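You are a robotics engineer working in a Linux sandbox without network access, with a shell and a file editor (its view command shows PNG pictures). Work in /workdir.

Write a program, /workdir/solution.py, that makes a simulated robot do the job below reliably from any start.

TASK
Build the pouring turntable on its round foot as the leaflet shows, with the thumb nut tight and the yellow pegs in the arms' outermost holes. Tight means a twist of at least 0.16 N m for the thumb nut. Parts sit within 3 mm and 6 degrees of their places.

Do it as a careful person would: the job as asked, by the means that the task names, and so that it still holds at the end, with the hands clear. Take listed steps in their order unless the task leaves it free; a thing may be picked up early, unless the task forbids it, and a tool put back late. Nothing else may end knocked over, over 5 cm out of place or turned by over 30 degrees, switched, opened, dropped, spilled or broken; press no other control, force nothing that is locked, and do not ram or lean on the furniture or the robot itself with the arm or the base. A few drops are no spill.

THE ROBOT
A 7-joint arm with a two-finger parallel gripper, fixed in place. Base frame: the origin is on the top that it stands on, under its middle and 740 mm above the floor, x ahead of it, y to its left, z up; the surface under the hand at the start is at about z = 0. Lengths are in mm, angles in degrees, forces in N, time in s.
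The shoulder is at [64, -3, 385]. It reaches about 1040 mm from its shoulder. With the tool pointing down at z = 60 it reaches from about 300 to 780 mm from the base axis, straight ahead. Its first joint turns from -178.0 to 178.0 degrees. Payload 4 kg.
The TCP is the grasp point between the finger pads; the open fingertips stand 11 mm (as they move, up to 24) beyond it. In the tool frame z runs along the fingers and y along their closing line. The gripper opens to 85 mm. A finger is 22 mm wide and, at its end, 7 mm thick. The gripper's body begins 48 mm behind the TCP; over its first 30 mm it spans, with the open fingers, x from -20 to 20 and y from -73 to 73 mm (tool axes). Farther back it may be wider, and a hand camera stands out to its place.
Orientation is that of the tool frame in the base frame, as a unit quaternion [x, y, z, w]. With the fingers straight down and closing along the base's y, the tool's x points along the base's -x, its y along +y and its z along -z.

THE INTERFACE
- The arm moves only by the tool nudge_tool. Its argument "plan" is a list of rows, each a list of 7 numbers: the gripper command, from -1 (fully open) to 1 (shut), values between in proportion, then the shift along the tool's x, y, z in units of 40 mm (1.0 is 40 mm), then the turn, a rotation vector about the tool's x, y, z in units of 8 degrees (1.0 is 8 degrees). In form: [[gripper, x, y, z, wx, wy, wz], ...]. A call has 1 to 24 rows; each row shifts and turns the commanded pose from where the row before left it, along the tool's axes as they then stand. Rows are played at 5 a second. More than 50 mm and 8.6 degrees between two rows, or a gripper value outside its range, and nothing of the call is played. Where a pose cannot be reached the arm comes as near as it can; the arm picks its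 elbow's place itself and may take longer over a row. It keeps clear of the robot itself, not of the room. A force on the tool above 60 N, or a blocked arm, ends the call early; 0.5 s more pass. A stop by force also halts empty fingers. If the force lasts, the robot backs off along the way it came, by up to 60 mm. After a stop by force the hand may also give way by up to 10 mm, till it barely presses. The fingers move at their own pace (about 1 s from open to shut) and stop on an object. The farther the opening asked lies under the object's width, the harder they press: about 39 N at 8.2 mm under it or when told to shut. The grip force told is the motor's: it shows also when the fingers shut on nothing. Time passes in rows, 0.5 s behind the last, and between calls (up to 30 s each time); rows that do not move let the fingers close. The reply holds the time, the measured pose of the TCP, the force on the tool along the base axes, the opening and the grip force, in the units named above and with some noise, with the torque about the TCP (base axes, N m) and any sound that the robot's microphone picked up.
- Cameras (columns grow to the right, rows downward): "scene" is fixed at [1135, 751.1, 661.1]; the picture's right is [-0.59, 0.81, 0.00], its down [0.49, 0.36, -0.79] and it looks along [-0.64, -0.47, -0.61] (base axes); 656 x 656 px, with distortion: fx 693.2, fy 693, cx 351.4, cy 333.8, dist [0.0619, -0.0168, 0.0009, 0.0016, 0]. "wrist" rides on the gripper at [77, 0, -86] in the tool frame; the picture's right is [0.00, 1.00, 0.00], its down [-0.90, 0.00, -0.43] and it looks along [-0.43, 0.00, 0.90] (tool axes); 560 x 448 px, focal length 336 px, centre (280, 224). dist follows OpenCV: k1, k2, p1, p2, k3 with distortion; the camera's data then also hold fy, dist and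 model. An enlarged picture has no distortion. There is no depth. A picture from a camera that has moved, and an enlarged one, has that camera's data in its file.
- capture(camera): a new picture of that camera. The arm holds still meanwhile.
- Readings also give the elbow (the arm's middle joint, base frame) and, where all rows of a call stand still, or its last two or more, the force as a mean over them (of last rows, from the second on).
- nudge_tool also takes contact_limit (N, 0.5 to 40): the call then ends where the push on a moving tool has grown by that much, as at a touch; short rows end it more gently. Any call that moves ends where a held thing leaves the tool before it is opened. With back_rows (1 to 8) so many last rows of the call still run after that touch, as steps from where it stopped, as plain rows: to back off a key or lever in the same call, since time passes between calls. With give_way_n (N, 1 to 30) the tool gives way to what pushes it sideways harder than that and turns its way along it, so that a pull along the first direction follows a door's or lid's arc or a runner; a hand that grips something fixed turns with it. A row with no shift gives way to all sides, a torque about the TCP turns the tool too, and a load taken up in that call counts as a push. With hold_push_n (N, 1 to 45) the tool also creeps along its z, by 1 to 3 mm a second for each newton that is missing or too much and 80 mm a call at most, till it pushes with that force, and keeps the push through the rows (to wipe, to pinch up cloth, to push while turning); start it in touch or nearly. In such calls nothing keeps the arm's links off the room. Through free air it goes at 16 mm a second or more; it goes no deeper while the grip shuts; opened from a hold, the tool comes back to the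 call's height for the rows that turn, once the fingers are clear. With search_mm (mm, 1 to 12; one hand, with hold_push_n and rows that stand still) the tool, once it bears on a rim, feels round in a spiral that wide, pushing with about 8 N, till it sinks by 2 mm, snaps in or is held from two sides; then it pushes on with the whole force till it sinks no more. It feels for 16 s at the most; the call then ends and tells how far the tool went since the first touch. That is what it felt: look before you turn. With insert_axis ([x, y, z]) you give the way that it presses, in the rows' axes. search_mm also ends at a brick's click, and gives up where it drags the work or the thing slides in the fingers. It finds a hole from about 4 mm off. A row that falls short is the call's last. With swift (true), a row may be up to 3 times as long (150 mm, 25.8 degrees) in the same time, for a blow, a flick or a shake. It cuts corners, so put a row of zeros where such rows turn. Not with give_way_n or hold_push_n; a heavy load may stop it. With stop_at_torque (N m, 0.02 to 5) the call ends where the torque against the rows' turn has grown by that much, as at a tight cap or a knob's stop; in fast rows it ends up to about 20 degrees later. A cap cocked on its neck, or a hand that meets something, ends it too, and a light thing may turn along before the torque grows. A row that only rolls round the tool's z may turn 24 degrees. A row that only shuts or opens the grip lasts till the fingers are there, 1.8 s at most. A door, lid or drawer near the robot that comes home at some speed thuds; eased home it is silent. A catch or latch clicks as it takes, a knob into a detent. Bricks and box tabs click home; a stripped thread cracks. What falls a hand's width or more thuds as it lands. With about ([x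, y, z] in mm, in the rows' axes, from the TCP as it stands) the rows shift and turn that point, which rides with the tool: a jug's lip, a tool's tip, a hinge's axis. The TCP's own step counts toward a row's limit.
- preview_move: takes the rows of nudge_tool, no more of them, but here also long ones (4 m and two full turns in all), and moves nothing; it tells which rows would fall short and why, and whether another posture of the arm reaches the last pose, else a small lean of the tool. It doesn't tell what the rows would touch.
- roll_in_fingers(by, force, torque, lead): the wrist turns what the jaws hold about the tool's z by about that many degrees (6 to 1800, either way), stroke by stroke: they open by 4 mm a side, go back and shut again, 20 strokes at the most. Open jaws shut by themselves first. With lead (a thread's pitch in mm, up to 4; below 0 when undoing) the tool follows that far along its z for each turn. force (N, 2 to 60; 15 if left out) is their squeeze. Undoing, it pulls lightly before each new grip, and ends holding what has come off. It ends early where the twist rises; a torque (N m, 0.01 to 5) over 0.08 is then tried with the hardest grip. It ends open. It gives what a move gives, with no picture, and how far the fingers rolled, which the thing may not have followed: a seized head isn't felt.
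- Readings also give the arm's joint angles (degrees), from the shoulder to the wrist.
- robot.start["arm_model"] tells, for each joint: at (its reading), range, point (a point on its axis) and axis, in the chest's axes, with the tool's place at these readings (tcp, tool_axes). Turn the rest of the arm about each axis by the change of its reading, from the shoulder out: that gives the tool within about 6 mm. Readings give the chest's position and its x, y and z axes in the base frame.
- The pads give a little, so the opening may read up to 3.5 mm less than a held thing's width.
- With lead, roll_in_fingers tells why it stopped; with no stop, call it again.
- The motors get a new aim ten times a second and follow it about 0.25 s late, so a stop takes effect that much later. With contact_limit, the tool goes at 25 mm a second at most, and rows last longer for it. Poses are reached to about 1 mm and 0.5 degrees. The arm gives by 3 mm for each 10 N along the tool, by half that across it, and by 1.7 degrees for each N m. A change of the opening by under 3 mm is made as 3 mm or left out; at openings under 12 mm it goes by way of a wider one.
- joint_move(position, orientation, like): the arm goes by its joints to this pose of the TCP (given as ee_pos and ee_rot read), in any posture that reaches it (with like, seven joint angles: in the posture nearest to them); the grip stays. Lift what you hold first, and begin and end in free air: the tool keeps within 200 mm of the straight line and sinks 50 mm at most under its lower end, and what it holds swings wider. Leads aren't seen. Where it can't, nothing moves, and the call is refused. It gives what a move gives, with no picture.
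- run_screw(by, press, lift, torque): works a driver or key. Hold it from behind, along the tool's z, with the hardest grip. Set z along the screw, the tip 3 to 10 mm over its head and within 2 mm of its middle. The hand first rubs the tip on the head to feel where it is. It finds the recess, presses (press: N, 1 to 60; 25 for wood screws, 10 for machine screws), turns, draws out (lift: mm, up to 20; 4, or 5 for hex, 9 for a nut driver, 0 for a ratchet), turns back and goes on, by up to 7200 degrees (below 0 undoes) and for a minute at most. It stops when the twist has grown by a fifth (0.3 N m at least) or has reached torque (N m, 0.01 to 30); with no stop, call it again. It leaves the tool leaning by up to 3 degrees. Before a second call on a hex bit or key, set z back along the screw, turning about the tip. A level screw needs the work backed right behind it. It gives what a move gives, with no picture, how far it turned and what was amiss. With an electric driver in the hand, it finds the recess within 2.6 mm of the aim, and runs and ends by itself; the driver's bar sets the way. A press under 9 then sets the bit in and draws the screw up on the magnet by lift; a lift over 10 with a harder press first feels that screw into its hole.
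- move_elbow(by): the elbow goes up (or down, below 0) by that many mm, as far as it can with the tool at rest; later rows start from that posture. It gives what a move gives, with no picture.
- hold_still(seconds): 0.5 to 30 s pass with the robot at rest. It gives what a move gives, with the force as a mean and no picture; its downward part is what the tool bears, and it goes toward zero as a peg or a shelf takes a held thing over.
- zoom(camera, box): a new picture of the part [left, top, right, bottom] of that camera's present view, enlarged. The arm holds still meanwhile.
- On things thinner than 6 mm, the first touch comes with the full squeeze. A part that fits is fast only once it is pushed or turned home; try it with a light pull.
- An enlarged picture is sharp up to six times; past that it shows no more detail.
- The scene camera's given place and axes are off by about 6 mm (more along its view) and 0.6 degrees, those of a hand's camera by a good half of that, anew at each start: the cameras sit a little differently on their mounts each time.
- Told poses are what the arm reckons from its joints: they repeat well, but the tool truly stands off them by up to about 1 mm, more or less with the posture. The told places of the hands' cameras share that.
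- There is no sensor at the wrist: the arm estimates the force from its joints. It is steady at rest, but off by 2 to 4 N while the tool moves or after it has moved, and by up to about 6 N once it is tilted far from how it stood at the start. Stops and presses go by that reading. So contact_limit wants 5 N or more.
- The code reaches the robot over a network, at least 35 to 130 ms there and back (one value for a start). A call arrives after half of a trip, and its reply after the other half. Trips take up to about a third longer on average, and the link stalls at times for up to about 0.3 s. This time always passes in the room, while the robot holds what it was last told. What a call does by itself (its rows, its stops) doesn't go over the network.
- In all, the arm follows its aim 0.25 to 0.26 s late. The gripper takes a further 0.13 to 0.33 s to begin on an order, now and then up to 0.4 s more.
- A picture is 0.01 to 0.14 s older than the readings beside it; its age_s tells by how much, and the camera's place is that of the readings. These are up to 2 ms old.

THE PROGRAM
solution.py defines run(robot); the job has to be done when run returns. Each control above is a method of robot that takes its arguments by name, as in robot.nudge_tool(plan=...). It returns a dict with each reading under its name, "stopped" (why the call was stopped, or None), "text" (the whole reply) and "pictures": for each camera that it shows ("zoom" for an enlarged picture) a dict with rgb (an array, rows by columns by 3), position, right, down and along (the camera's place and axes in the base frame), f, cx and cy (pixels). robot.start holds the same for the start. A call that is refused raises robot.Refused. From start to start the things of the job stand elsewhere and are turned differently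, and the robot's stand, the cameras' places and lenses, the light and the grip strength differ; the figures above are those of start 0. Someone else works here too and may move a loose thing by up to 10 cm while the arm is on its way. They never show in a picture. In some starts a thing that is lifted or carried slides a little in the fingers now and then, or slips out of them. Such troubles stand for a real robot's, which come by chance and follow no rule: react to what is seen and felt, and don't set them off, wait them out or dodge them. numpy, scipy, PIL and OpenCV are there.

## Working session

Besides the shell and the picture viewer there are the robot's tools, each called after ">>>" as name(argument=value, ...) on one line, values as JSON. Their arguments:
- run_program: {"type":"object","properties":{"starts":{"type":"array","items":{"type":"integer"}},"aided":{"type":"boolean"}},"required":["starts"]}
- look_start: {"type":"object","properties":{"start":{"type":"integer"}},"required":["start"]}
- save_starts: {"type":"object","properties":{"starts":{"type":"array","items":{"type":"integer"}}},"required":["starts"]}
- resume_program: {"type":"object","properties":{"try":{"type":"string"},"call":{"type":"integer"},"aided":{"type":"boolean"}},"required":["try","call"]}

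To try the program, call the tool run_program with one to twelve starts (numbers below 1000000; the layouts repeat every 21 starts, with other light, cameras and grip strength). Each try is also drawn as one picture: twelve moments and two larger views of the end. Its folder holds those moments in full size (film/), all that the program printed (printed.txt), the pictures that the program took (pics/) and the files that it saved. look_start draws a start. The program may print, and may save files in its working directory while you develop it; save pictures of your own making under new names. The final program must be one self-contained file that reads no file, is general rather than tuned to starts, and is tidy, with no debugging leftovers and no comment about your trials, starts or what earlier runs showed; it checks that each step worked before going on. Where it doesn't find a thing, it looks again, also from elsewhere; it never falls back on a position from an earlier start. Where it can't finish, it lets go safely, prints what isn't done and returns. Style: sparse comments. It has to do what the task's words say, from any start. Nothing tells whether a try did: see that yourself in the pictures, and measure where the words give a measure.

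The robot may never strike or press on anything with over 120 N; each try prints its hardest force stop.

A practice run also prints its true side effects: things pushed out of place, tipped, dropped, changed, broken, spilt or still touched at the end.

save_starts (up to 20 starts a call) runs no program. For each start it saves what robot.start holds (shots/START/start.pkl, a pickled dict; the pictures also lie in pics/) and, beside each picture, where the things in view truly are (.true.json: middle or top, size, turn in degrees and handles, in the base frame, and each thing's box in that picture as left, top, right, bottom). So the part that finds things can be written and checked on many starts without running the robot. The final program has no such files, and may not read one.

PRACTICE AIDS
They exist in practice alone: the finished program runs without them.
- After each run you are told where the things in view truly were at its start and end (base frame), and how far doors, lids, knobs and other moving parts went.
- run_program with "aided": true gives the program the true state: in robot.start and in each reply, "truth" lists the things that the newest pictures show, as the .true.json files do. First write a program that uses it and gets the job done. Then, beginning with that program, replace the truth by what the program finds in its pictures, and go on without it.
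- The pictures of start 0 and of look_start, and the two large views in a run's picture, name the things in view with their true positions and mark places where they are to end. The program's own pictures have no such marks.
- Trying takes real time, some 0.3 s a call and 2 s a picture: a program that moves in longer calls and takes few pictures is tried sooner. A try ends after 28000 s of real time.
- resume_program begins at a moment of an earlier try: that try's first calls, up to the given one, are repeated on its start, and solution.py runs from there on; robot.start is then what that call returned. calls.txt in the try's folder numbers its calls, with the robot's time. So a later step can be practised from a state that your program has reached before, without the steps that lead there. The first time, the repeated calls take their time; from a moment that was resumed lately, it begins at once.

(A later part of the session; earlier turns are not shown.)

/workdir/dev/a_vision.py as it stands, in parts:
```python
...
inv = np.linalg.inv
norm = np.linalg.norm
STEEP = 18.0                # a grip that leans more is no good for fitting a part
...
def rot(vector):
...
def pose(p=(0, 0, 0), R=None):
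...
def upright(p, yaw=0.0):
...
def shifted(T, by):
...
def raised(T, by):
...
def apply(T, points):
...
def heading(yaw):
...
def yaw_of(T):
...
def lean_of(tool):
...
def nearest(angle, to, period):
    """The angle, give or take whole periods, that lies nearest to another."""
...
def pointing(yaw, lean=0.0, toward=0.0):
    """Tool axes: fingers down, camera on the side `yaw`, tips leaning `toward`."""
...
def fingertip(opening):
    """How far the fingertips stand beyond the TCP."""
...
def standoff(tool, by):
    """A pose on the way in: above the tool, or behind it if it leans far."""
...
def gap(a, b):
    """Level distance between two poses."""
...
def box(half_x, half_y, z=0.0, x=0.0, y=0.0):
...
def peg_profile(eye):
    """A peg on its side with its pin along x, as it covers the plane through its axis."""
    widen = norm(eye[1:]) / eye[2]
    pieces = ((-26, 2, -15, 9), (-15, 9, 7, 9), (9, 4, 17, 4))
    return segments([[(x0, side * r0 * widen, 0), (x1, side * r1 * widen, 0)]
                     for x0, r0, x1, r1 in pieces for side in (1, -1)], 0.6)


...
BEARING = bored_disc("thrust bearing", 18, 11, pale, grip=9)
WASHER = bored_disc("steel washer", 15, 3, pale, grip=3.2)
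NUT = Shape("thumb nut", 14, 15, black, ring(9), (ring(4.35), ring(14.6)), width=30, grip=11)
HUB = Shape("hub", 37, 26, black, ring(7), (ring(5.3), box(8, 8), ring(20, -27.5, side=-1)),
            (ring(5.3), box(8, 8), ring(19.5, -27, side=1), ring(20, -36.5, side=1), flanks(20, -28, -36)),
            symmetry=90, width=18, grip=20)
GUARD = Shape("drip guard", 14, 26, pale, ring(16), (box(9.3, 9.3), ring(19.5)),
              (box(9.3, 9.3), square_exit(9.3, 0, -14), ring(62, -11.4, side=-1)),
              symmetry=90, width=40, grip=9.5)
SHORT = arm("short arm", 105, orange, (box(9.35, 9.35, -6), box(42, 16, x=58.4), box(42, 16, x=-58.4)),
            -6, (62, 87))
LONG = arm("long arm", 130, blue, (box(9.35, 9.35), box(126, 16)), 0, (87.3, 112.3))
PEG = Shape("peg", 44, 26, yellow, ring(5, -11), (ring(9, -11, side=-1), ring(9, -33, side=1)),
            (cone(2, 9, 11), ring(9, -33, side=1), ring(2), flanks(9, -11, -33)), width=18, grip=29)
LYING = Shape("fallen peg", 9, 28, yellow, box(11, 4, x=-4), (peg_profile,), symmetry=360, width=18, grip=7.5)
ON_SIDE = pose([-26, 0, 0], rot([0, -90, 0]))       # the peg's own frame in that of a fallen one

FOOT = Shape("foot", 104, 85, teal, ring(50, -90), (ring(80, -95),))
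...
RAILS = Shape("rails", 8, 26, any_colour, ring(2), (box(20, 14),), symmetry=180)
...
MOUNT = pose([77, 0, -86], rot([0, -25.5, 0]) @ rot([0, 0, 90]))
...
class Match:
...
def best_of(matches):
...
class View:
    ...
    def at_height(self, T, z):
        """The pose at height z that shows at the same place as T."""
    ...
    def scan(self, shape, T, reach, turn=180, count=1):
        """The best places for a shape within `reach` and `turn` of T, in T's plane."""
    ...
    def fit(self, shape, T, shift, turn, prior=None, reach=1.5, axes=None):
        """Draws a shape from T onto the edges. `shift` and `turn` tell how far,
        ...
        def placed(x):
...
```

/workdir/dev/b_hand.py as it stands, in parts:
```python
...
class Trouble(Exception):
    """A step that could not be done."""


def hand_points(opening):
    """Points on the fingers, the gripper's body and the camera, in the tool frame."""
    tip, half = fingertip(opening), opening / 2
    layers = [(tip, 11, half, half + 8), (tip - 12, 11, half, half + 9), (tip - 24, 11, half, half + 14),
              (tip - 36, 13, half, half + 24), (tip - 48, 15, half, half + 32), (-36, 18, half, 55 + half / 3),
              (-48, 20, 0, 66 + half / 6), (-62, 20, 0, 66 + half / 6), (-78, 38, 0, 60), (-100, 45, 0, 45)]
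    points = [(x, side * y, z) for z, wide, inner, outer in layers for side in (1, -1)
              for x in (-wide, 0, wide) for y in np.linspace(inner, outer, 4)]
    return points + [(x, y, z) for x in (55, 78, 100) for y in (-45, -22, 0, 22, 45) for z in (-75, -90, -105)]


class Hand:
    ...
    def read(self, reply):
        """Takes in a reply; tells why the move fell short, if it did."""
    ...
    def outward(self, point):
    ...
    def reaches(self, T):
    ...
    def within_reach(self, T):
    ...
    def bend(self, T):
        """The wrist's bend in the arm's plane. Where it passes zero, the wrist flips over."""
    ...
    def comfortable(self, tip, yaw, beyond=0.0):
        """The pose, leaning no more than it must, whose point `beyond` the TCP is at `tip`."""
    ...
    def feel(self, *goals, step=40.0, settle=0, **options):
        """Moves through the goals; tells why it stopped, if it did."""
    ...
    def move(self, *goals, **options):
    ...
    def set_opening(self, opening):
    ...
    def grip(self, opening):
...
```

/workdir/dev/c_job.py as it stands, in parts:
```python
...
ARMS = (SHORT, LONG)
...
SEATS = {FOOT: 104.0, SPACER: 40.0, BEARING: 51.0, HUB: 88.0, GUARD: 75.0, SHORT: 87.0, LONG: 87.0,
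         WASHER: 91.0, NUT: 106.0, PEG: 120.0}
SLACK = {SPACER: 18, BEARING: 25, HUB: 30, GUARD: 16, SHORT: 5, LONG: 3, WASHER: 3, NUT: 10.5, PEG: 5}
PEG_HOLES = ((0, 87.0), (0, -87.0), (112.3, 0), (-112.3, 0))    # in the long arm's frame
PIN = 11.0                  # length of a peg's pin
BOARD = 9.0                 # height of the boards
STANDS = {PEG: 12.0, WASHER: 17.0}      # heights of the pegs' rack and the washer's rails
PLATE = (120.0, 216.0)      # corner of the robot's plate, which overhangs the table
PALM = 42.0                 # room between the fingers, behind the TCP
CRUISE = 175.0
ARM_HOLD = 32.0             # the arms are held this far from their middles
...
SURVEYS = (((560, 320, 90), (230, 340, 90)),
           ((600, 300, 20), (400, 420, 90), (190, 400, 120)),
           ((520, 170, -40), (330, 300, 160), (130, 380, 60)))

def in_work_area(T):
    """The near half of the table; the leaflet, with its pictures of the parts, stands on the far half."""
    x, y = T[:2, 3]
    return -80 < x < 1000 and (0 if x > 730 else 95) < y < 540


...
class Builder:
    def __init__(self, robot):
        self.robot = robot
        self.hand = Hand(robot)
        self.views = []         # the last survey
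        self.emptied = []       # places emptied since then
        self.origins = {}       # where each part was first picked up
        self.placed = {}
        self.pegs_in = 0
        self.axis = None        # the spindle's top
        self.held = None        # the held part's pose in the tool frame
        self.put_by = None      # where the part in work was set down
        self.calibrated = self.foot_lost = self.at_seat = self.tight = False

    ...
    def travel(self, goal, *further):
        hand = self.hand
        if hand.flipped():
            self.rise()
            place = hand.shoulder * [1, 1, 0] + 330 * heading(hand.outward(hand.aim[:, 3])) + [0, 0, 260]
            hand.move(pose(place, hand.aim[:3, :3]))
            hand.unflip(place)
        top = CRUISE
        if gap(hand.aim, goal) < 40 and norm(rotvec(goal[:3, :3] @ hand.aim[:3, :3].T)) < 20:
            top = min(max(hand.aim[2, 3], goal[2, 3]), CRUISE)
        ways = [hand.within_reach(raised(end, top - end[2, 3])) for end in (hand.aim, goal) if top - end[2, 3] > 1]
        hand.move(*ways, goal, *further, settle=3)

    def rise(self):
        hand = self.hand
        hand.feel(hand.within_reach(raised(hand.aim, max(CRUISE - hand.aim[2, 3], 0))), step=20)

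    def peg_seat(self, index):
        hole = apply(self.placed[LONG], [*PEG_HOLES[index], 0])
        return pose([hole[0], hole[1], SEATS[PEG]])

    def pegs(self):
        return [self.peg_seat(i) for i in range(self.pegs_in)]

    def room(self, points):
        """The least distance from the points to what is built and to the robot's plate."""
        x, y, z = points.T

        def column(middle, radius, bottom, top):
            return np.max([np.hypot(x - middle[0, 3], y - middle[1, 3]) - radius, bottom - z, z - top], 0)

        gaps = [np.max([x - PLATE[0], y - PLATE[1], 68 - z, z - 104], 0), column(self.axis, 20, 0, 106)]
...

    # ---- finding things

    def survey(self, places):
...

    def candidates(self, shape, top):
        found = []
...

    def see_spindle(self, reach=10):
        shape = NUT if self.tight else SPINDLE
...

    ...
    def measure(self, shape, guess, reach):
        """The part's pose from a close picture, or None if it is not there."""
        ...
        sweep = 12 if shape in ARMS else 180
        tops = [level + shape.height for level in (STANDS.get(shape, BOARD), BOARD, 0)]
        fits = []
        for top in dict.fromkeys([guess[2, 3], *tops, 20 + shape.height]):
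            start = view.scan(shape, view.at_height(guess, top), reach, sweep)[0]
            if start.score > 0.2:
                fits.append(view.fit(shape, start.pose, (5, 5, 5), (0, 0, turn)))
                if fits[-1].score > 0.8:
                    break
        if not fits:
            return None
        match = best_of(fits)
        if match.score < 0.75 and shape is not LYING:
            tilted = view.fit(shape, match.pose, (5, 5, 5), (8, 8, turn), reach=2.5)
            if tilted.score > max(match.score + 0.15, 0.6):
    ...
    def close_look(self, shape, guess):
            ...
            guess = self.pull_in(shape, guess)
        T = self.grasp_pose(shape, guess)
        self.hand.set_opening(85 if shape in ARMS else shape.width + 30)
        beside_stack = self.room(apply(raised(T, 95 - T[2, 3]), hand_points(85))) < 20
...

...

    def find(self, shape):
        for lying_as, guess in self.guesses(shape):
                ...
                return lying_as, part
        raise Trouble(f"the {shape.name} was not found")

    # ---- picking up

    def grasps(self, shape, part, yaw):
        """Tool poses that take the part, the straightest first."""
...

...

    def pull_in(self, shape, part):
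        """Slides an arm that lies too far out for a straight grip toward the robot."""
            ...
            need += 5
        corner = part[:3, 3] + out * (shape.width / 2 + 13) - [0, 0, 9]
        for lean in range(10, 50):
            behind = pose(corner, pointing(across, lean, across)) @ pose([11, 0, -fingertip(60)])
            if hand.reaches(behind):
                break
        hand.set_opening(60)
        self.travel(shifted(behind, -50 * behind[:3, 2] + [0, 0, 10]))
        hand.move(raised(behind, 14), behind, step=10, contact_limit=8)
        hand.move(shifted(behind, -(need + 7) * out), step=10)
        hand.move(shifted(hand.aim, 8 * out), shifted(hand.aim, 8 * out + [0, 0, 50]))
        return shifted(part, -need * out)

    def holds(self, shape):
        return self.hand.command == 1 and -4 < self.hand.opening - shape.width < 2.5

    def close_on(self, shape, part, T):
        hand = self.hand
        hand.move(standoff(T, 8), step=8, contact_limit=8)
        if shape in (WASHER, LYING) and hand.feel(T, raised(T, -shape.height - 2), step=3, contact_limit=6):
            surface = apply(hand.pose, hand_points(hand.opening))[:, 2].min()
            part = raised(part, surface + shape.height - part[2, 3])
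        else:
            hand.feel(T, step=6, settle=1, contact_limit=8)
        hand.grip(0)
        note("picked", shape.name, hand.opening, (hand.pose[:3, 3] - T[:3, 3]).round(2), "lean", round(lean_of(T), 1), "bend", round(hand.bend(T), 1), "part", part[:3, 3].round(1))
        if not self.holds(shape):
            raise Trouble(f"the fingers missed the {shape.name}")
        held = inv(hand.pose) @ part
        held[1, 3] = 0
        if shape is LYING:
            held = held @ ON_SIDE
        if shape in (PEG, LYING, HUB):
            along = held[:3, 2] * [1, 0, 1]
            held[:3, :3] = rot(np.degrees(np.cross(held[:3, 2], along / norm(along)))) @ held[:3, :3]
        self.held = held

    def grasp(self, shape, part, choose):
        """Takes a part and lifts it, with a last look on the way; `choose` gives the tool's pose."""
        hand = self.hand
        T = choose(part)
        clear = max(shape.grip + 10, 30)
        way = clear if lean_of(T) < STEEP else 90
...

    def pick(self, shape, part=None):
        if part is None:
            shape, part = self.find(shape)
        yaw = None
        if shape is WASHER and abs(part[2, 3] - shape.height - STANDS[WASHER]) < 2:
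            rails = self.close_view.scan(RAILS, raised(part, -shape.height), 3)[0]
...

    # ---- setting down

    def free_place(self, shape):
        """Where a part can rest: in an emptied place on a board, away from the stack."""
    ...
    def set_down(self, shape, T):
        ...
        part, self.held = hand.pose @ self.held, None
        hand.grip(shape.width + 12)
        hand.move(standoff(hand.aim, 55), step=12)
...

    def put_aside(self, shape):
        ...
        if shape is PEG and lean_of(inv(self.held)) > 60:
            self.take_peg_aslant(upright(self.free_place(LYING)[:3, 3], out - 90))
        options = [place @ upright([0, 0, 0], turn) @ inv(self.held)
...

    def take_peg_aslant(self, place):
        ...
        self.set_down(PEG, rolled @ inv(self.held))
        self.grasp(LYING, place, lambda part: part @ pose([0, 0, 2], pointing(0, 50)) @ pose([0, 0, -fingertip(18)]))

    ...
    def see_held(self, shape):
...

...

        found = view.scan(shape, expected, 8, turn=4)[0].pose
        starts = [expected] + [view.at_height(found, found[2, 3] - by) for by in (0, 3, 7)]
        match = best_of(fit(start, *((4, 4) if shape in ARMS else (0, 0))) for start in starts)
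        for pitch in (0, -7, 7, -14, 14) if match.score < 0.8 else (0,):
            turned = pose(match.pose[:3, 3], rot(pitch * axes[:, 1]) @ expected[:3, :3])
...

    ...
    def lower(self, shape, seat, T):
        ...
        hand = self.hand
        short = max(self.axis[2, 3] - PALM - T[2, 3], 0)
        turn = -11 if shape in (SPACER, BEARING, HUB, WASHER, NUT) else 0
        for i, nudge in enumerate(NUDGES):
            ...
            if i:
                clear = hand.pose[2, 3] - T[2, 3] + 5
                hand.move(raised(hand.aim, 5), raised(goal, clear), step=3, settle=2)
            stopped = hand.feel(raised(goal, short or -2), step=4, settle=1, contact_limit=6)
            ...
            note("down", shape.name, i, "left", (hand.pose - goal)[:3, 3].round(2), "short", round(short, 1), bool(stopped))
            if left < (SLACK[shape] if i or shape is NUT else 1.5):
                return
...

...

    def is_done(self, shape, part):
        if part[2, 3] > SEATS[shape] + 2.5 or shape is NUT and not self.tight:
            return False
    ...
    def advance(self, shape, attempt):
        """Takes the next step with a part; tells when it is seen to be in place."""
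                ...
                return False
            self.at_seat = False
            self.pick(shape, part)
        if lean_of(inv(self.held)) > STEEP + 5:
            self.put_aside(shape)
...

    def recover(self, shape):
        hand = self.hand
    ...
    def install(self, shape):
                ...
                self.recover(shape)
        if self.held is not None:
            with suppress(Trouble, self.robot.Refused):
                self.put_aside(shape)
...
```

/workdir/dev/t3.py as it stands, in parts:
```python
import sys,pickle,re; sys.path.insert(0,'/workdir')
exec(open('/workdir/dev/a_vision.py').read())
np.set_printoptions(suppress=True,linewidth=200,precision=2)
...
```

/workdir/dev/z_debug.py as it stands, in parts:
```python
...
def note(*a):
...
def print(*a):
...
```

```bash
cd /workdir; awk '/placed drip guard/{c++} c>=1' runs/013_start6/log.txt | awk '/picked short arm/{print; exit} {print}' | cut -c1-210
```

```text
* placed drip guard [-0.11  0.07  0.96] 0.5 [0.38 0.29 0.84]
    scan v1 short arm: [781. 282.  21.]@-87=0.81 [779. 251.  21.]@-85=0.40
    scan v2 short arm: [251.  26.  21.]@-90=0.06 [278. -32.  21.]@-82=0.06
  >> t 147.2 [779.4, 250.1, 94.6] yaw 93 F [-0.6, 1.3, 2.1] w 85.2 j [22, 77, 18, 27, -19, 68, 78] 
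  [v32 t=147.2 real=144 off=[ 0.41  0.94 -0.12] noise=0.065 light=134]
    scan v32 short arm: [782. 283.  21.]@-87=0.71
    fit v32 short arm: [782.09 283.7   21.26] yaw -87.7 tilt 0.0 score 0.96 [1.   1.   1.   0.75 1.   1.   1.    nan]
    fit v32 short arm: [782.11 283.64  21.02] yaw -87.7 tilt 0.0 score 0.97 [1.   1.   1.   0.81 1.   1.   1.    nan]
  >> t 149.5 [780.5, 250.9, 67.8] yaw 92 F [-2.1, -1.0, 1.1] w 42.0 j [22, 79, 18, 26, -19, 66, 78] 
  [v33 t=149.5 real=147 off=[0.66 0.94 0.09] noise=0.067 light=142]
    scan v33 short arm: [791. 290.  21.]@-86=0.03
    scan v33 short arm: [791. 290.  21.]@-86=0.03
    scan v33 short arm: [792. 279.  12.]@-82=0.03
    scan v33 short arm: [790. 286.  32.]@-85=0.03
  >> t 151.4 [780.5, 250.9, 67.8] yaw 92 F [-2.1, -0.9, 1.1] w 42.0 j [22, 79, 18, 26, -19, 66, 78] 
  >> t 152.2 [779.5, 249.8, 66.1] yaw 92 F [-1.0, -0.1, 1.0] w 42.0 j [22, 79, 17, 27, -19, 65, 78] 
PRINT short arm: the short arm has moved
  >> t 153.1 [779.9, 250.6, 66.9] yaw 92 F [-1.1, -0.6, 0.5] w 42.0 j [22, 79, 17, 27, -19, 66, 78] 
  >> t 154.9 [774.5, 249.3, 174.7] yaw 92 F [-1.2, 1.1, 1.7] w 42.0 j [23, 71, 20, 26, -20, 75, 78] 
  >> t 157.5 [559.3, 319.4, 324.9] yaw 90 F [-1.5, 1.0, 2.2] w 84.7 j [42, 43, 22, 59, -15, 80, 67] 
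  [v34 t=157.5 real=154 off=[ 0.61  1.13 -0.14] noise=0.073 light=141]
  >> t 160.7 [229.7, 340.0, 324.4] yaw 90 F [0.4, 0.6, 1.8] w 84.7 j [79, 15, 20, 105, -6, 60, 33] 
  [v35 t=160.7 real=156 off=[0.6  1.16 0.13] noise=0.074 light=154]
    scan v34 short arm: [815. 343.  21.]@-87=0.82 [817. 311.  21.]@-87=0.43
    scan v35 short arm: [278. -45.  21.]@-85=0.07 [247.  25.  21.]@-82=0.06
  >> t 167.1 [818.6, 342.2, 87.1] yaw 3 F [-1.9, -0.8, 2.5] w 60.0 j [41, 79, 44, 40, -39, 42, -13] 
  >> t 170.5 [844.1, 343.2, 41.4] yaw 3 F [-1.6, 1.1, 2.2] w 60.0 j [36, 87, 46, 26, -38, 45, -19] !! ["stopped in row 7: the force on the tool changed by as much as was asked; the commanded pose now lies on th
PRINT short arm: the hand did not get there (stopped in row 7: the force on the tool changed by as much as was asked; the commanded pose now lies on the row's line, as far along as the tool got)
  >> t 171.4 [843.8, 343.9, 42.0] yaw 3 F [-0.9, 0.9, 2.1] w 60.0 j [36, 87, 45, 26, -38, 45, -19] 
  >> t 173.4 [843.0, 342.6, 175.6] yaw 3 F [-0.7, 1.4, 0.1] w 60.0 j [36, 76, 45, 28, -35, 54, -17] 
  >> t 177.6 [559.7, 319.6, 325.8] yaw 90 F [-0.2, 1.6, 2.4] w 84.7 j [43, 43, 24, 59, -16, 80, 67] 
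  [v36 t=177.6 real=170 off=[0.49 1.27 0.03] noise=0.075 light=166]
  >> t 180.8 [230.5, 339.4, 324.4] yaw 90 F [-0.9, -0.6, 2.1] w 84.7 j [80, 15, 21, 105, -6, 60, 33] 
  [v37 t=180.8 real=173 off=[0.41 0.96 0.23] noise=0.073 light=139]
    scan v36 short arm: [815. 343.  21.]@-87=0.80 [813. 311.  21.]@-85=0.40
    scan v37 short arm: [277. -31.  21.]@-82=0.06 [248.  25.  21.]@-85=0.06
  >> t 187.2 [819.5, 342.4, 87.5] yaw 3 F [-0.8, 1.1, 0.7] w 60.0 j [41, 79, 43, 40, -38, 42, -13] 
  >> t 190.6 [844.4, 344.0, 40.9] yaw 3 F [-1.9, 2.2, 0.4] w 60.0 j [36, 87, 45, 26, -37, 45, -20] !! ["stopped in row 7: the force on the tool changed by as much as was asked; the commanded pose now lies on th
PRINT short arm: the hand did not get there (stopped in row 7: the force on the tool changed by as much as was asked; the commanded pose now lies on the row's line, as far along as the tool got)
  >> t 191.6 [843.7, 344.5, 41.4] yaw 3 F [-1.3, 1.6, -0.6] w 60.0 j [36, 87, 45, 27, -37, 44, -19] 
  >> t 193.6 [843.5, 343.7, 174.5] yaw 3 F [-0.5, 0.5, 3.3] w 60.0 j [36, 76, 44, 28, -34, 54, -17] 
  >> t 197.8 [559.3, 320.3, 324.6] yaw 90 F [-0.5, 0.1, 0.9] w 84.7 j [43, 43, 23, 59, -15, 80, 66] 
  [v38 t=197.8 real=188 off=[ 0.43  1.12 -0.11] noise=0.075 light=154]
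  >> t 201.0 [229.4, 340.3, 324.8] yaw 90 F [-0.1, -0.5, 2.5] w 84.7 j [79, 15, 20, 105, -5, 60, 32] 
  [v39 t=201.0 real=190 off=[ 0.42  1.12 -0.11] noise=0.075 light=159]
    scan v38 short arm: [815. 341.  21.]@-87=0.81 [815. 307.  21.]@-85=0.35
    scan v39 short arm: [278. -45.  21.]@-85=0.07 [251.  26.  21.]@-90=0.06
  >> t 207.4 [818.8, 343.0, 86.3] yaw 3 F [-1.1, 0.3, 0.9] w 60.0 j [41, 78, 42, 41, -37, 41, -13] 
  >> t 210.6 [845.8, 344.0, 40.7] yaw 3 F [-1.3, 0.3, 8.1] w 60.0 j [36, 87, 44, 26, -36, 44, -19] 
  >> t 212.8 [766.9, 339.8, 34.2] yaw 3 F [-1.2, 1.0, 1.7] w 60.0 j [46, 77, 39, 57, -41, 28, -7] 
  >> t 214.0 [775.4, 339.7, 84.2] yaw 3 F [-1.5, 1.1, 0.5] w 60.0 j [45, 73, 40, 56, -39, 33, -8] 
  >> t 219.2 [744.7, 305.3, 95.7] yaw 93 F [-0.1, -1.3, 1.7] w 84.7 j [28, 78, 23, 25, -24, 72, 74] 
  [v40 t=219.2 real=208 off=[0.38 0.93 0.11] noise=0.076 light=146]
    scan v40 short arm: [746. 339.  21.]@-87=0.67
    fit v40 short arm: [745.33 339.8   21.3 ] yaw -87.1 tilt 0.0 score 1.00 [ 1.  1.  1.  1.  1.  1.  1. nan]
    fit v40 short arm: [745.34 339.72  21.03] yaw -87.1 tilt 0.0 score 1.00 [ 1.  1.  1.  1.  1.  1.  1. nan]
  >> t 221.5 [744.8, 307.1, 66.4] yaw 93 F [0.2, -0.2, 1.4] w 42.0 j [28, 80, 23, 25, -24, 69, 74] 
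  [v41 t=221.5 real=210 off=[0.63 0.94 0.09] noise=0.075 light=140]
    scan v41 short arm: [745. 340.  21.]@-87=0.67
    fit v41 short arm: [745.32 340.03  21.54] yaw -87.0 tilt 0.0 score 0.93 [1.   0.98 1.   0.55 1.   0.96 1.    nan]
    fit v41 short arm: [745.34 339.82  21.03] yaw -87.0 tilt 0.0 score 0.92 [1.   0.86 0.98 0.6  1.   1.   1.    nan]
  >> t 222.9 [744.8, 307.1, 66.6] yaw 93 F [0.2, -0.2, 1.5] w 42.0 j [28, 80, 22, 25, -24, 69, 74] 
  >> t 224.4 [744.6, 307.0, 43.5] yaw 93 F [-0.8, -0.2, 2.5] w 42.0 j [28, 82, 22, 24, -23, 68, 74] 
  >> t 225.6 [744.6, 306.4, 35.9] yaw 93 F [0.5, 1.1, 3.1] w 42.0 j [28, 83, 22, 25, -23, 67, 75] 
  >> t 227.0 [744.6, 306.4, 36.0] yaw 93 F [0.2, 0.8, 3.3] w 32.4 j [28, 83, 22, 25, -23, 67, 75] 
* picked short arm 32.4 [-0.14 -0.45 -0.31] lean 6.0 bend 66.8 part [745.3 339.8  21. ]
```

```bash
cd /workdir; python3 - <<'E'
p='/workdir/dev/a_vision.py'; s=open(p).read()
def rep(a,b,n=1):
    global s
    assert s.count(a)>=1,a
    s=s.replace(a,b)
rep("pieces = ((-26, 2, -15, 9), (-15, 9, 7, 9), (9, 4, 17, 4))","pieces = ((-22, 2, -11, 9), (-11, 9, 11, 9), (13, 4, 21, 4))")
rep('yellow, box(11, 4, x=-4), (peg_profile,)','yellow, box(11, 4), (peg_profile,)')
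rep('ON_SIDE = pose([-26, 0, 0]','ON_SIDE = pose([-22, 0, 0]')
rep('pale, grip=3.2)','pale, grip=2.2)')
open(p,'w').write(s)

p='/workdir/dev/c_job.py'; s=open(p).read()
rep('''WASHER: 3, NUT: 10.5, PEG: 5}''','''WASHER: 3, NUT: 10.5, PEG: 0.5}''')
rep('''PLATE = (120.0, 216.0)      # corner of the robot's plate, which overhangs the table
''','''DECKS = {FOOT: (14.0, 80.0), GUARD: (63.6, 62.0), SHORT: (87.0, 126.0)}     # height and radius
PLATE = (120.0, 216.0)      # corner of the robot's plate, which overhangs the table
LEAFLET = (720.0, 110.0)    # x and y that the leaflet's lower edge does not pass
''')
rep('''def in_work_area(T):
    """The near half of the table; the leaflet, with its pictures of the parts, stands on the far half."""
    x, y = T[:2, 3]
    return -80 < x < 1000 and (0 if x > 730 else 95) < y < 540
''','''def plausible(T):
    """How far to trust a match there: the leaflet, with its pictures of the parts, stands on the far side."""
    x, y = T[:2, 3]
    if not (-80 < x < 1000 and 10 < y < 540):
        return 0.0
    return 0.7 if x < LEAFLET[0] and y < LEAFLET[1] else 1.0


def width_in(shape, part, tool):
    endwise = shape is LYING and abs(part[:3, 0] @ tool[:3, 1]) > 0.7
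    return PEG.height if endwise else shape.width


def run_up(shape, tool):
    """How far from a grasp the straight way in begins."""
    return max(shape.grip + 10, 30) if lean_of(tool) < STEEP else 120


def sight_line(tool, part):
    return np.linspace(apply(tool, MOUNT[:3, 3]), part[:3, 3], 40)[:-3]
''')
rep('''        self.put_by = None      # where the part in work was set down
''','''        self.width = 0.0        # between the fingers
        self.put_by = None      # where the part in work was set down
        self.failed = []        # grasps that did not work on it
''')
a=s.index('    def room(self, points):'); b=s.index('    # ---- finding things')
s=s[:a]+'''    def room(self, points, part):
        """The least distance from points round a part to what is built, the robot's plate and the leaflet."""
        x, y, z = points.T

        def column(middle, radius, bottom, top):
            return np.max([np.hypot(x - middle[0, 3], y - middle[1, 3]) - radius, bottom - z, z - top], 0)

        gaps = [np.max([x - PLATE[0], y - PLATE[1], 68 - z, z - 104], 0),
                np.maximum(x - LEAFLET[0], y + z / 2 - min(LEAFLET[1], part[1, 3] - 6)),
                column(self.axis, 80, -20, 14), column(self.axis, 20, 0, 62), column(self.axis, 6, 0, 104)]
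        gaps += [column(peg, 9, 87, 120) for peg in self.pegs()]
        gaps += [column(self.axis, radius, bottom, top) for shape, radius, bottom, top
                 in ((HUB, 13, 0, 87), (GUARD, 62, 56, 64), (NUT, 15, 87, 106)) if shape in self.placed]
        for shape in ARMS:
            if shape in self.placed:
                inside = apply(inv(self.placed[shape]), points) + [0, 0, 6]
                gaps.append((abs(inside) - [shape.radius - 4, 16, 6]).max(1))
        return np.min(gaps)

    def decks(self):
        """Heights and radii of the built faces that a part may have fallen on."""
        return [deck for shape, deck in DECKS.items() if shape is FOOT or shape in self.placed]

'''+s[b:]
a=s.index('    def candidates(self, shape, top):'); b=s.index('    def see_spindle(')
s=s[:a]+'''    def candidates(self, shape, top, near_axis=0.0):
        """Matches in the survey at that height: anywhere, or within a distance of the axis."""
        found = []
        for view in self.views:
            middle = self.axis[:3, 3] if near_axis else view.tool[:3, 3] - 30 * view.tool[:3, 0]
            fitted = [view.at_height(raised(peg, -22), top - (22 if shape is PEG else 0)) for peg in self.pegs()]
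            found += [Match(m.pose, m.score * plausible(m.pose))
                      for m in view.scan(shape, pose([*middle[:2], top]), near_axis or 360, count=2 + 6 * bool(shape.colour is yellow))
                      if all(gap(m.pose, peg) > 16 for peg in fitted)]
        distinct = []
        for match in sorted(found, key=lambda m: -m.score):
            if match.score > 0.35 and all(gap(match.pose, m.pose) > 15 for m in distinct):
                distinct.append(match)
        return distinct

'''+s[b:]
rep('''        tops = [level + shape.height for level in (STANDS.get(shape, BOARD), BOARD, 0)]
        fits = []
        for top in dict.fromkeys([guess[2, 3], *tops, 20 + shape.height]):
''','''        levels = [STANDS.get(shape, BOARD), BOARD, 0]
        levels += [height for height, radius in self.decks() if gap(guess, self.axis) < radius + 15]
        tops = [level + shape.height for level in levels]
        fits = []
        for top in dict.fromkeys([guess[2, 3], *tops, 20 + shape.height]):
            if abs(top - guess[2, 3]) > 30:
                continue
''')
a=s.index('        T = self.grasp_pose(shape, guess)\n        self.hand.set_opening(85 if'); b=s.index('    def find(self, shape):')
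s=s[:a]+'''        hand = self.hand
        T = self.grasp_pose(shape, guess)
        places = [standoff(T, max(height - T[2, 3], 45)) for height in (95, CRUISE) if lean_of(T) < STEEP]
        for yaw in hand.outward(guess[:, 3]) + np.arange(-150, 151, 30):
            aside = pose([*(guess[:2, 3] + 110 * heading(yaw)[:2]), CRUISE], pointing(yaw))
            if hand.reaches(aside) and hand.bend(aside) > 5:
                places.append(aside)
        T = max(places or [raised(T, CRUISE)], key=lambda T: min(
            self.room(apply(T, hand_points(85)), guess), self.room(sight_line(T, guess), guess) + 8, 20))
        hand.set_opening(85 if shape in ARMS or gap(T, guess) > 100 else shape.width + 30)
        self.travel(hand.within_reach(T))
        return self.measure(shape, guess, 20)

    def guesses(self, shape):
        """The ways and places in which the part may lie, the likeliest first."""
        if self.put_by:
            guess, self.put_by = self.put_by, None
            yield guess
        for places in (None,) + SURVEYS:
            levels = [(shape, STANDS.get(shape, BOARD), 0)]
            if places:
                self.survey(places)
                fallen = LYING if shape is PEG else shape
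                levels += [(LYING, BOARD, 0)] * (shape is PEG) + [(fallen, *deck) for deck in self.decks()[1:]]
            found = [(s, m) for s, level, radius in levels for m in self.candidates(s, level + s.height, radius)
                     if all(gap(m.pose, place) > 12 for place in self.emptied)]
            for s, match in sorted(found, key=lambda f: -f[1].score)[:3 if places else 1]:
                yield s, match.pose

'''+s[b:]
rep('''        raise Trouble(f"the {shape.name} was not found")
''','''        raise Missing(f"the {shape.name} was not found")
''')
a=s.index('    def grasps(self, shape, part, yaw):'); b=s.index('    def pull_in(')
s=s[:a]+'''    def grips(self, shape, part, yaw):
        """The tool's yaws that suit the part, each with the point between the fingertips."""
        out = self.hand.outward(part[:, 3])
        step = 180
        if yaw is None and shape.symmetry and shape is not GUARD:
            step = min(shape.symmetry, 180)
            yaw = nearest(yaw_of(part), out + (70 if shape in ARMS else 0), step)
        elif yaw is None:
            yaw, step = out, 30
        yaws = [yaw + turn for turn in sorted(range(step - 180, 181, step), key=abs)]
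        offsets = [(yaw, -ARM_HOLD if shape in ARMS else 0) for yaw in yaws]
        if shape is LYING:
            offsets += [(yaw + 90, by) for yaw in yaws for by in (5, -5)]
        return [(yaw, part[:3, 3] - [0, 0, shape.grip] + by * heading(yaw))
                for yaw, by in offsets if abs(nearest(yaw - out, 0, 360)) <= 160]

    def grasps(self, shape, part, yaw):
        """Tool poses that take the part, the straightest first, each with the lean it is given."""
        hand = self.hand
        grips = self.grips(shape, part, yaw)
        for lean in (0, 12, 24, 36, 48):
            for side, (yaw, tip) in product((180, 0, 135, -135, 45, -45, 90, -90) if lean else (0,), grips):
                width = width_in(shape, part, pose(R=pointing(yaw)))
                R = pointing(yaw, lean, yaw + side)
                corner = -7 * np.sign(R[2, 0].round(3))
                T = pose(tip, R) @ pose([-corner, 0, -fingertip(width)]) if lean else hand.comfortable(tip, yaw, fingertip(width))
                dip = (11 - abs(corner)) * abs(T[2, 0]) + (width / 2 + 9) * abs(T[2, 1])
                camera = apply(T, [100, 0, -75])[2]
                if not lean or dip < shape.grip + 1 and camera > 25 and hand.reaches(T) and hand.bend(T) > 5:
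                    yield raised(T, max(dip - 1, 0)), lean

    def grasp_pose(self, shape, part, yaw=None):
        """The straightest grasp with room for the hand and the camera's view that has not failed yet."""
        rated = []
        for T, lean in self.grasps(shape, part, yaw):
            start = standoff(T, run_up(shape, T))
            way = [standoff(T, by) for by in range(0, int(run_up(shape, T)), 10)]
            way += [raised(start, by) for by in range(0, 90, 10)]
            body = hand_points(width_in(shape, part, T) + 10)
            points = np.vstack([apply(place, body) for place in way] + [sight_line(standoff(T, 30), part)])
            points[:, 2] = np.maximum(points[:, 2], part[2, 3] - shape.height + 6)
            room = self.room(points, part)
            failures = sum(gap(T, other) < 4 and abs(T[:3, 1] @ other[:3, 1]) > 0.8 for other in self.failed)
            if room > 4 and not failures or gap(part, self.axis) < 3:
                return T
            rated.append((min(room, 4) - lean / 10 - 8 * failures, T))
        return max(rated, key=lambda rating: rating[0])[1]

'''+s[b:]
a=s.index("        corner = part[:3, 3] + out * (shape.width / 2 + 13)"); b=s.index('    def pick(self, shape, part=None):')
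s=s[:a]+'''        corner = part[:3, 3] + out * (shape.width / 2 + 13) - [0, 0, 9]
        for lean in range(10, 50):
            behind = pose(corner, pointing(across, lean, across)) @ pose([11, 0, -fingertip(60)])
            if hand.reaches(behind):
                break
        hand.set_opening(60)
        self.travel(shifted(behind, -50 * behind[:3, 2] + [0, 0, 10]))
        for closer in (0, 5, 9):
            place = shifted(behind, -closer * out)
            hand.move(raised(place, 14), step=10, settle=2)
            hand.feel(place, step=4, settle=1, contact_limit=6)
            above = hand.pose[2, 3] - place[2, 3]
            if above < 6.5:
                break
        else:
            raise Trouble(f"there is no room behind the {shape.name}")
        hand.move(shifted(raised(behind, max(above, 0)), -(need + 7) * out), step=10)
        hand.move(shifted(hand.aim, 8 * out), shifted(hand.aim, 8 * out + [0, 0, 50]))
        return shifted(part, -need * out)

    def holds(self):
        return self.hand.command == 1 and -4 < self.hand.opening - self.width < 1.7

    def close_on(self, shape, part, T):
        hand = self.hand

        def lowest(tool):
            return apply(tool, hand_points(hand.opening))[:, 2].min() - (part[2, 3] - shape.height)

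        hand.move(standoff(T, 8), step=8, contact_limit=8)
        by_touch = shape in (WASHER, LYING) and lowest(T) > -3
        if by_touch and hand.feel(T, raised(T, -lowest(T) - 4), step=3, settle=1, contact_limit=6):
            if lowest(hand.pose) > 5:
                raise Trouble(f"the fingers met something beside the {shape.name}")
            part = raised(part, lowest(hand.pose))
        else:
            hand.feel(T, step=6, settle=1, contact_limit=8)
        hand.grip(0)
        note("picked", shape.name, hand.opening, (hand.pose[:3, 3] - T[:3, 3]).round(2), "lean", round(lean_of(T), 1), "bend", round(hand.bend(T), 1), "part", part[:3, 3].round(1))
        if not self.holds():
            raise Trouble(f"the fingers missed the {shape.name}")
        held = inv(hand.pose) @ part
        held[1, 3] = 0
        if shape is LYING:
            held = held @ ON_SIDE
        if shape in (PEG, LYING, HUB) and self.width == shape.width:
            along = held[:3, 2] * [1, 0, 1]
            held[:3, :3] = rot(np.degrees(np.cross(held[:3, 2], along / norm(along)))) @ held[:3, :3]
        self.held = held

    def grasp(self, shape, part, choose):
        """Takes a part and lifts it, with a last look on the way; `choose` gives the tool's pose."""
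        hand = self.hand
        T = choose(part)
        self.width = width_in(shape, part, T)
        opening = self.width + (6 if shape in ARMS and self.failed else 10)
        clear, way = max(shape.grip + 10, 30), run_up(shape, T)
        hand.set_opening(opening)
        self.travel(standoff(T, way), standoff(T, clear))
        try:
            if gap(part, self.axis) > 3:
                seen = self.measure(shape, part, 8)
                if seen is None or gap(seen, part) > 8:
                    raise Trouble(f"the {shape.name} is not where it was seen")
                turn = yaw_of(seen) - yaw_of(part) if shape.symmetry and shape is not GUARD else 0
                turn = nearest(turn, 0, shape.symmetry or 360)
                part, T = seen, upright(seen[:3, 3], turn) @ pose(-part[:3, 3]) @ T
            hand.move(standoff(T, clear), settle=1)
            self.close_on(shape, part, T)
            self.emptied.append(part)
            self.origins.setdefault(shape, part)
            hand.move(standoff(hand.aim, way), step=10)
        except Trouble:
            self.held = None
            self.failed.append(T)
            hand.grip(opening)
            hand.feel(standoff(T, way), step=20)
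            raise
        overlap = PLATE[1] + 12 + (62 if shape is GUARD else shape.radius) - part[1, 3]
        if overlap > 0 and part[0, 3] < PLATE[0] + 75:
            hand.move(shifted(hand.aim, [0, overlap, 0]), step=20)

'''+s[b:]
a=s.index("        yaw = None\n        if shape is WASHER and abs("); b=s.index('    # ---- setting down')
s=s[:a]+'''        if shape is WASHER and abs(part[2, 3] - shape.height - STANDS[WASHER]) < 2 and gap(part, self.axis) > 100:
            rails = self.close_view.scan(RAILS, raised(part, -shape.height), 3)[0].pose
            rails = self.close_view.fit(RAILS, rails, (3, 3, 0), (0, 0, 5)).pose
            yaw = nearest(yaw_of(rails), self.hand.outward(part[:, 3]) - 30, 180)
            T = raised(self.grasp_pose(shape, part, yaw), -6)
        else:
            T = self.grasp_pose(shape, part)
        self.grasp(shape, part, T)

'''+s[b:]
rep('''    def grasp(self, shape, part, choose):
        """Takes a part and lifts it, with a last look on the way; `choose` gives the tool's pose."""
        hand = self.hand
        T = choose(part)
''','''    def grasp(self, shape, part, T):
        """Takes a part with the tool at T and lifts it, with a last look on the way."""
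        hand = self.hand
''')
rep("self.grasp(LYING, place, lambda part: part @ pose([0, 0, 2], pointing(0, 50)) @ pose([0, 0, -fingertip(18)]))",
    "self.grasp(LYING, place, place @ pose([4, 0, 2], pointing(0, 50)) @ pose([0, 0, -fingertip(PEG.width)]))")
rep("upright(self.free_place(LYING)[:3, 3], out - 90)","upright(self.free_place(LYING)[:3, 3], out - 70)")
rep("hand.grip(shape.width + 12)","hand.grip(self.width + 12)")
rep("self.holds(shape)","self.holds()")
rep('''        starts = [expected] + [view.at_height(found, found[2, 3] - by) for by in (0, 3, 7)]
        match = best_of(fit(start, *((4, 4) if shape in ARMS else (0, 0))) for start in starts)
''','''        play = (4, 4) if shape in ARMS else (0, 0)
        match = fit(expected, *play)
        slid = best_of(fit(view.at_height(found, found[2, 3] - by), *play) for by in (0, 3, 7))
        if slid.score > match.score + 0.04:
            match = slid
''')
rep('''        short = max(self.axis[2, 3] - PALM - T[2, 3], 0)
''','''        lowest = SEATS[LONG] + fingertip(hand.opening) if shape is WASHER else self.axis[2, 3] - PALM
        short = max(lowest - T[2, 3], 0)
''')
rep('''clear = hand.pose[2, 3] - T[2, 3] + 5
''','''clear = PIN + 3 if shape is PEG else hand.pose[2, 3] - T[2, 3] + 5
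''')
rep("if left < (SLACK[shape] if i or shape is NUT else 1.5):","if left < (SLACK[shape] if i or shape in (NUT, PEG) else 1.5):")
a=s.index("        fits = []\n        for by in range(0, int(max(self.axis"); b=s.index("    def is_done(")
s=s[:a]+'''        fits = []
        for by in range(0, int(max(self.axis[2, 3] + shape.height - seat[2, 3], PIN)), 4):
            start = view.scan(shape, raised(seat, by), 2, turn=12 if shape in ARMS else 45)[0].pose
            fits.append(view.fit(shape, start, (1, 1, 3) if shape is PEG else (0.2, 0.2, 3),
                                 (0, 0, 5 if shape.symmetry else 0), prior=pose(raised(seat, by)[:3, 3], start[:3, :3])))
            if fits[0].score > 0.7:
                break
        match = max(fits, key=lambda m: m.score + 0.2 * (abs(m.pose[2, 3] - seat[2, 3]) < 3))
        note("placed", shape.name, (match.pose - seat)[:3, 3].round(2), round(match.score, 2), np.array(match.shares))
        return match.pose if match.score > 0.4 and match.pose[2, 3] > seat[2, 3] - 4 else None

'''+s[b:]
rep("if part[2, 3] > SEATS[shape] + 2.5 or","if part[2, 3] > SEATS[shape] + (2 if shape is WASHER else 3) or")
rep('''            self.at_seat = False
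            self.pick(shape, part)
''','''            self.at_seat = part is not None
            self.pick(shape, part)
            self.at_seat = False
''')
a=s.index("    def recover(self, shape):"); b=s.index("        if self.held is not None:\n            with suppress")
s=s[:a]+'''    def recover(self):
        hand = self.hand
        if self.held is None or not self.holds():
            self.held = None
            self.views = []
            hand.grip(max(hand.opening, self.width + 10))
        self.rise()

    def install(self, shape):
        self.at_seat, self.put_by, self.failed = False, None, []
        searches = 0
        for attempt in range(14):
            try:
                if self.advance(shape, attempt):
                    return True
            except (Trouble, self.robot.Refused) as trouble:
                print(f"{shape.name}: {trouble}")
                self.recover()
                if isinstance(trouble, Missing):
                    self.at_seat = True
                    searches += 1
                    if searches == 3:
                        break
'''+s[b:]
open(p,'w').write(s)

p='/workdir/dev/b_hand.py'; s=open(p).read()
rep('''    """A step that could not be done."""
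''','''    """A step that could not be done."""


class Missing(Trouble):
    """A part that was looked for in vain."""
''')
rep("    return points + [(x, y, z) for x in (55, 78, 100) for y in (-45, -22, 0, 22, 45) for z in (-75, -90, -105)]",
    "    return np.array(points + list(product((55, 78, 100), (-45, -22, 0, 22, 45), (-75, -90, -105))))")
open(p,'w').write(s)
E
grep -n "RAILS" dev/*_*.py
```

```text
dev/a_vision.py:267:RAILS = Shape("rails", 8, 26, any_colour, ring(2), (box(20, 14),), symmetry=180)
dev/c_job.py:420:            rails = self.close_view.scan(RAILS, raised(part, -shape.height), 3)[0].pose
dev/c_job.py:421:            rails = self.close_view.fit(RAILS, rails, (3, 3, 0), (0, 0, 5)).pose
```

```bash
cd /workdir; ls dev; wc -l dev/*.py; cat dev/mk.sh; ls runs | tail -20
```

```text
a_vision.py
b_hand.py
base0.py
c_job.py
cal0.npy
chk.py
ex1.py
ex2.py
lib.py
meas.py
meas2.py
meas3.py
meas4.py
mk.sh
mont.py
old_c_job.txt
t1.py
t2.py
t3.py
t4.py
t5.py
t6.py
t7.py
t8.py
t9.py
x1.py
x_base.py
z_debug.py
  457 dev/a_vision.py
  168 dev/b_hand.py
   55 dev/base0.py
  717 dev/c_job.py
   21 dev/chk.py
   32 dev/ex1.py
   23 dev/ex2.py
   31 dev/lib.py
   54 dev/meas.py
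   32 dev/meas2.py
   41 dev/meas3.py
   25 dev/meas4.py
   11 dev/mont.py
   17 dev/t1.py
   14 dev/t2.py
   30 dev/t3.py
   32 dev/t4.py
   26 dev/t5.py
   28 dev/t6.py
   23 dev/t7.py
   12 dev/t8.py
   29 dev/t9.py
   20 dev/x1.py
   14 dev/x_base.py
   44 dev/z_debug.py
 1956 total
cd /workdir; cat dev/a_vision.py dev/b_hand.py dev/c_job.py > solution.py; [ "$1" = final ] || cat dev/z_debug.py >> solution.py; python3 -m py_compile solution.py; date
006_start0
006_start4
007_start0
007_start4
008_start0
009_start0
010_start0
011_start0
012_start0
012_start15
012_start4
012_start9
013_start0
013_start1
013_start15
013_start2
013_start3
013_start5
013_start6
013_start7
```

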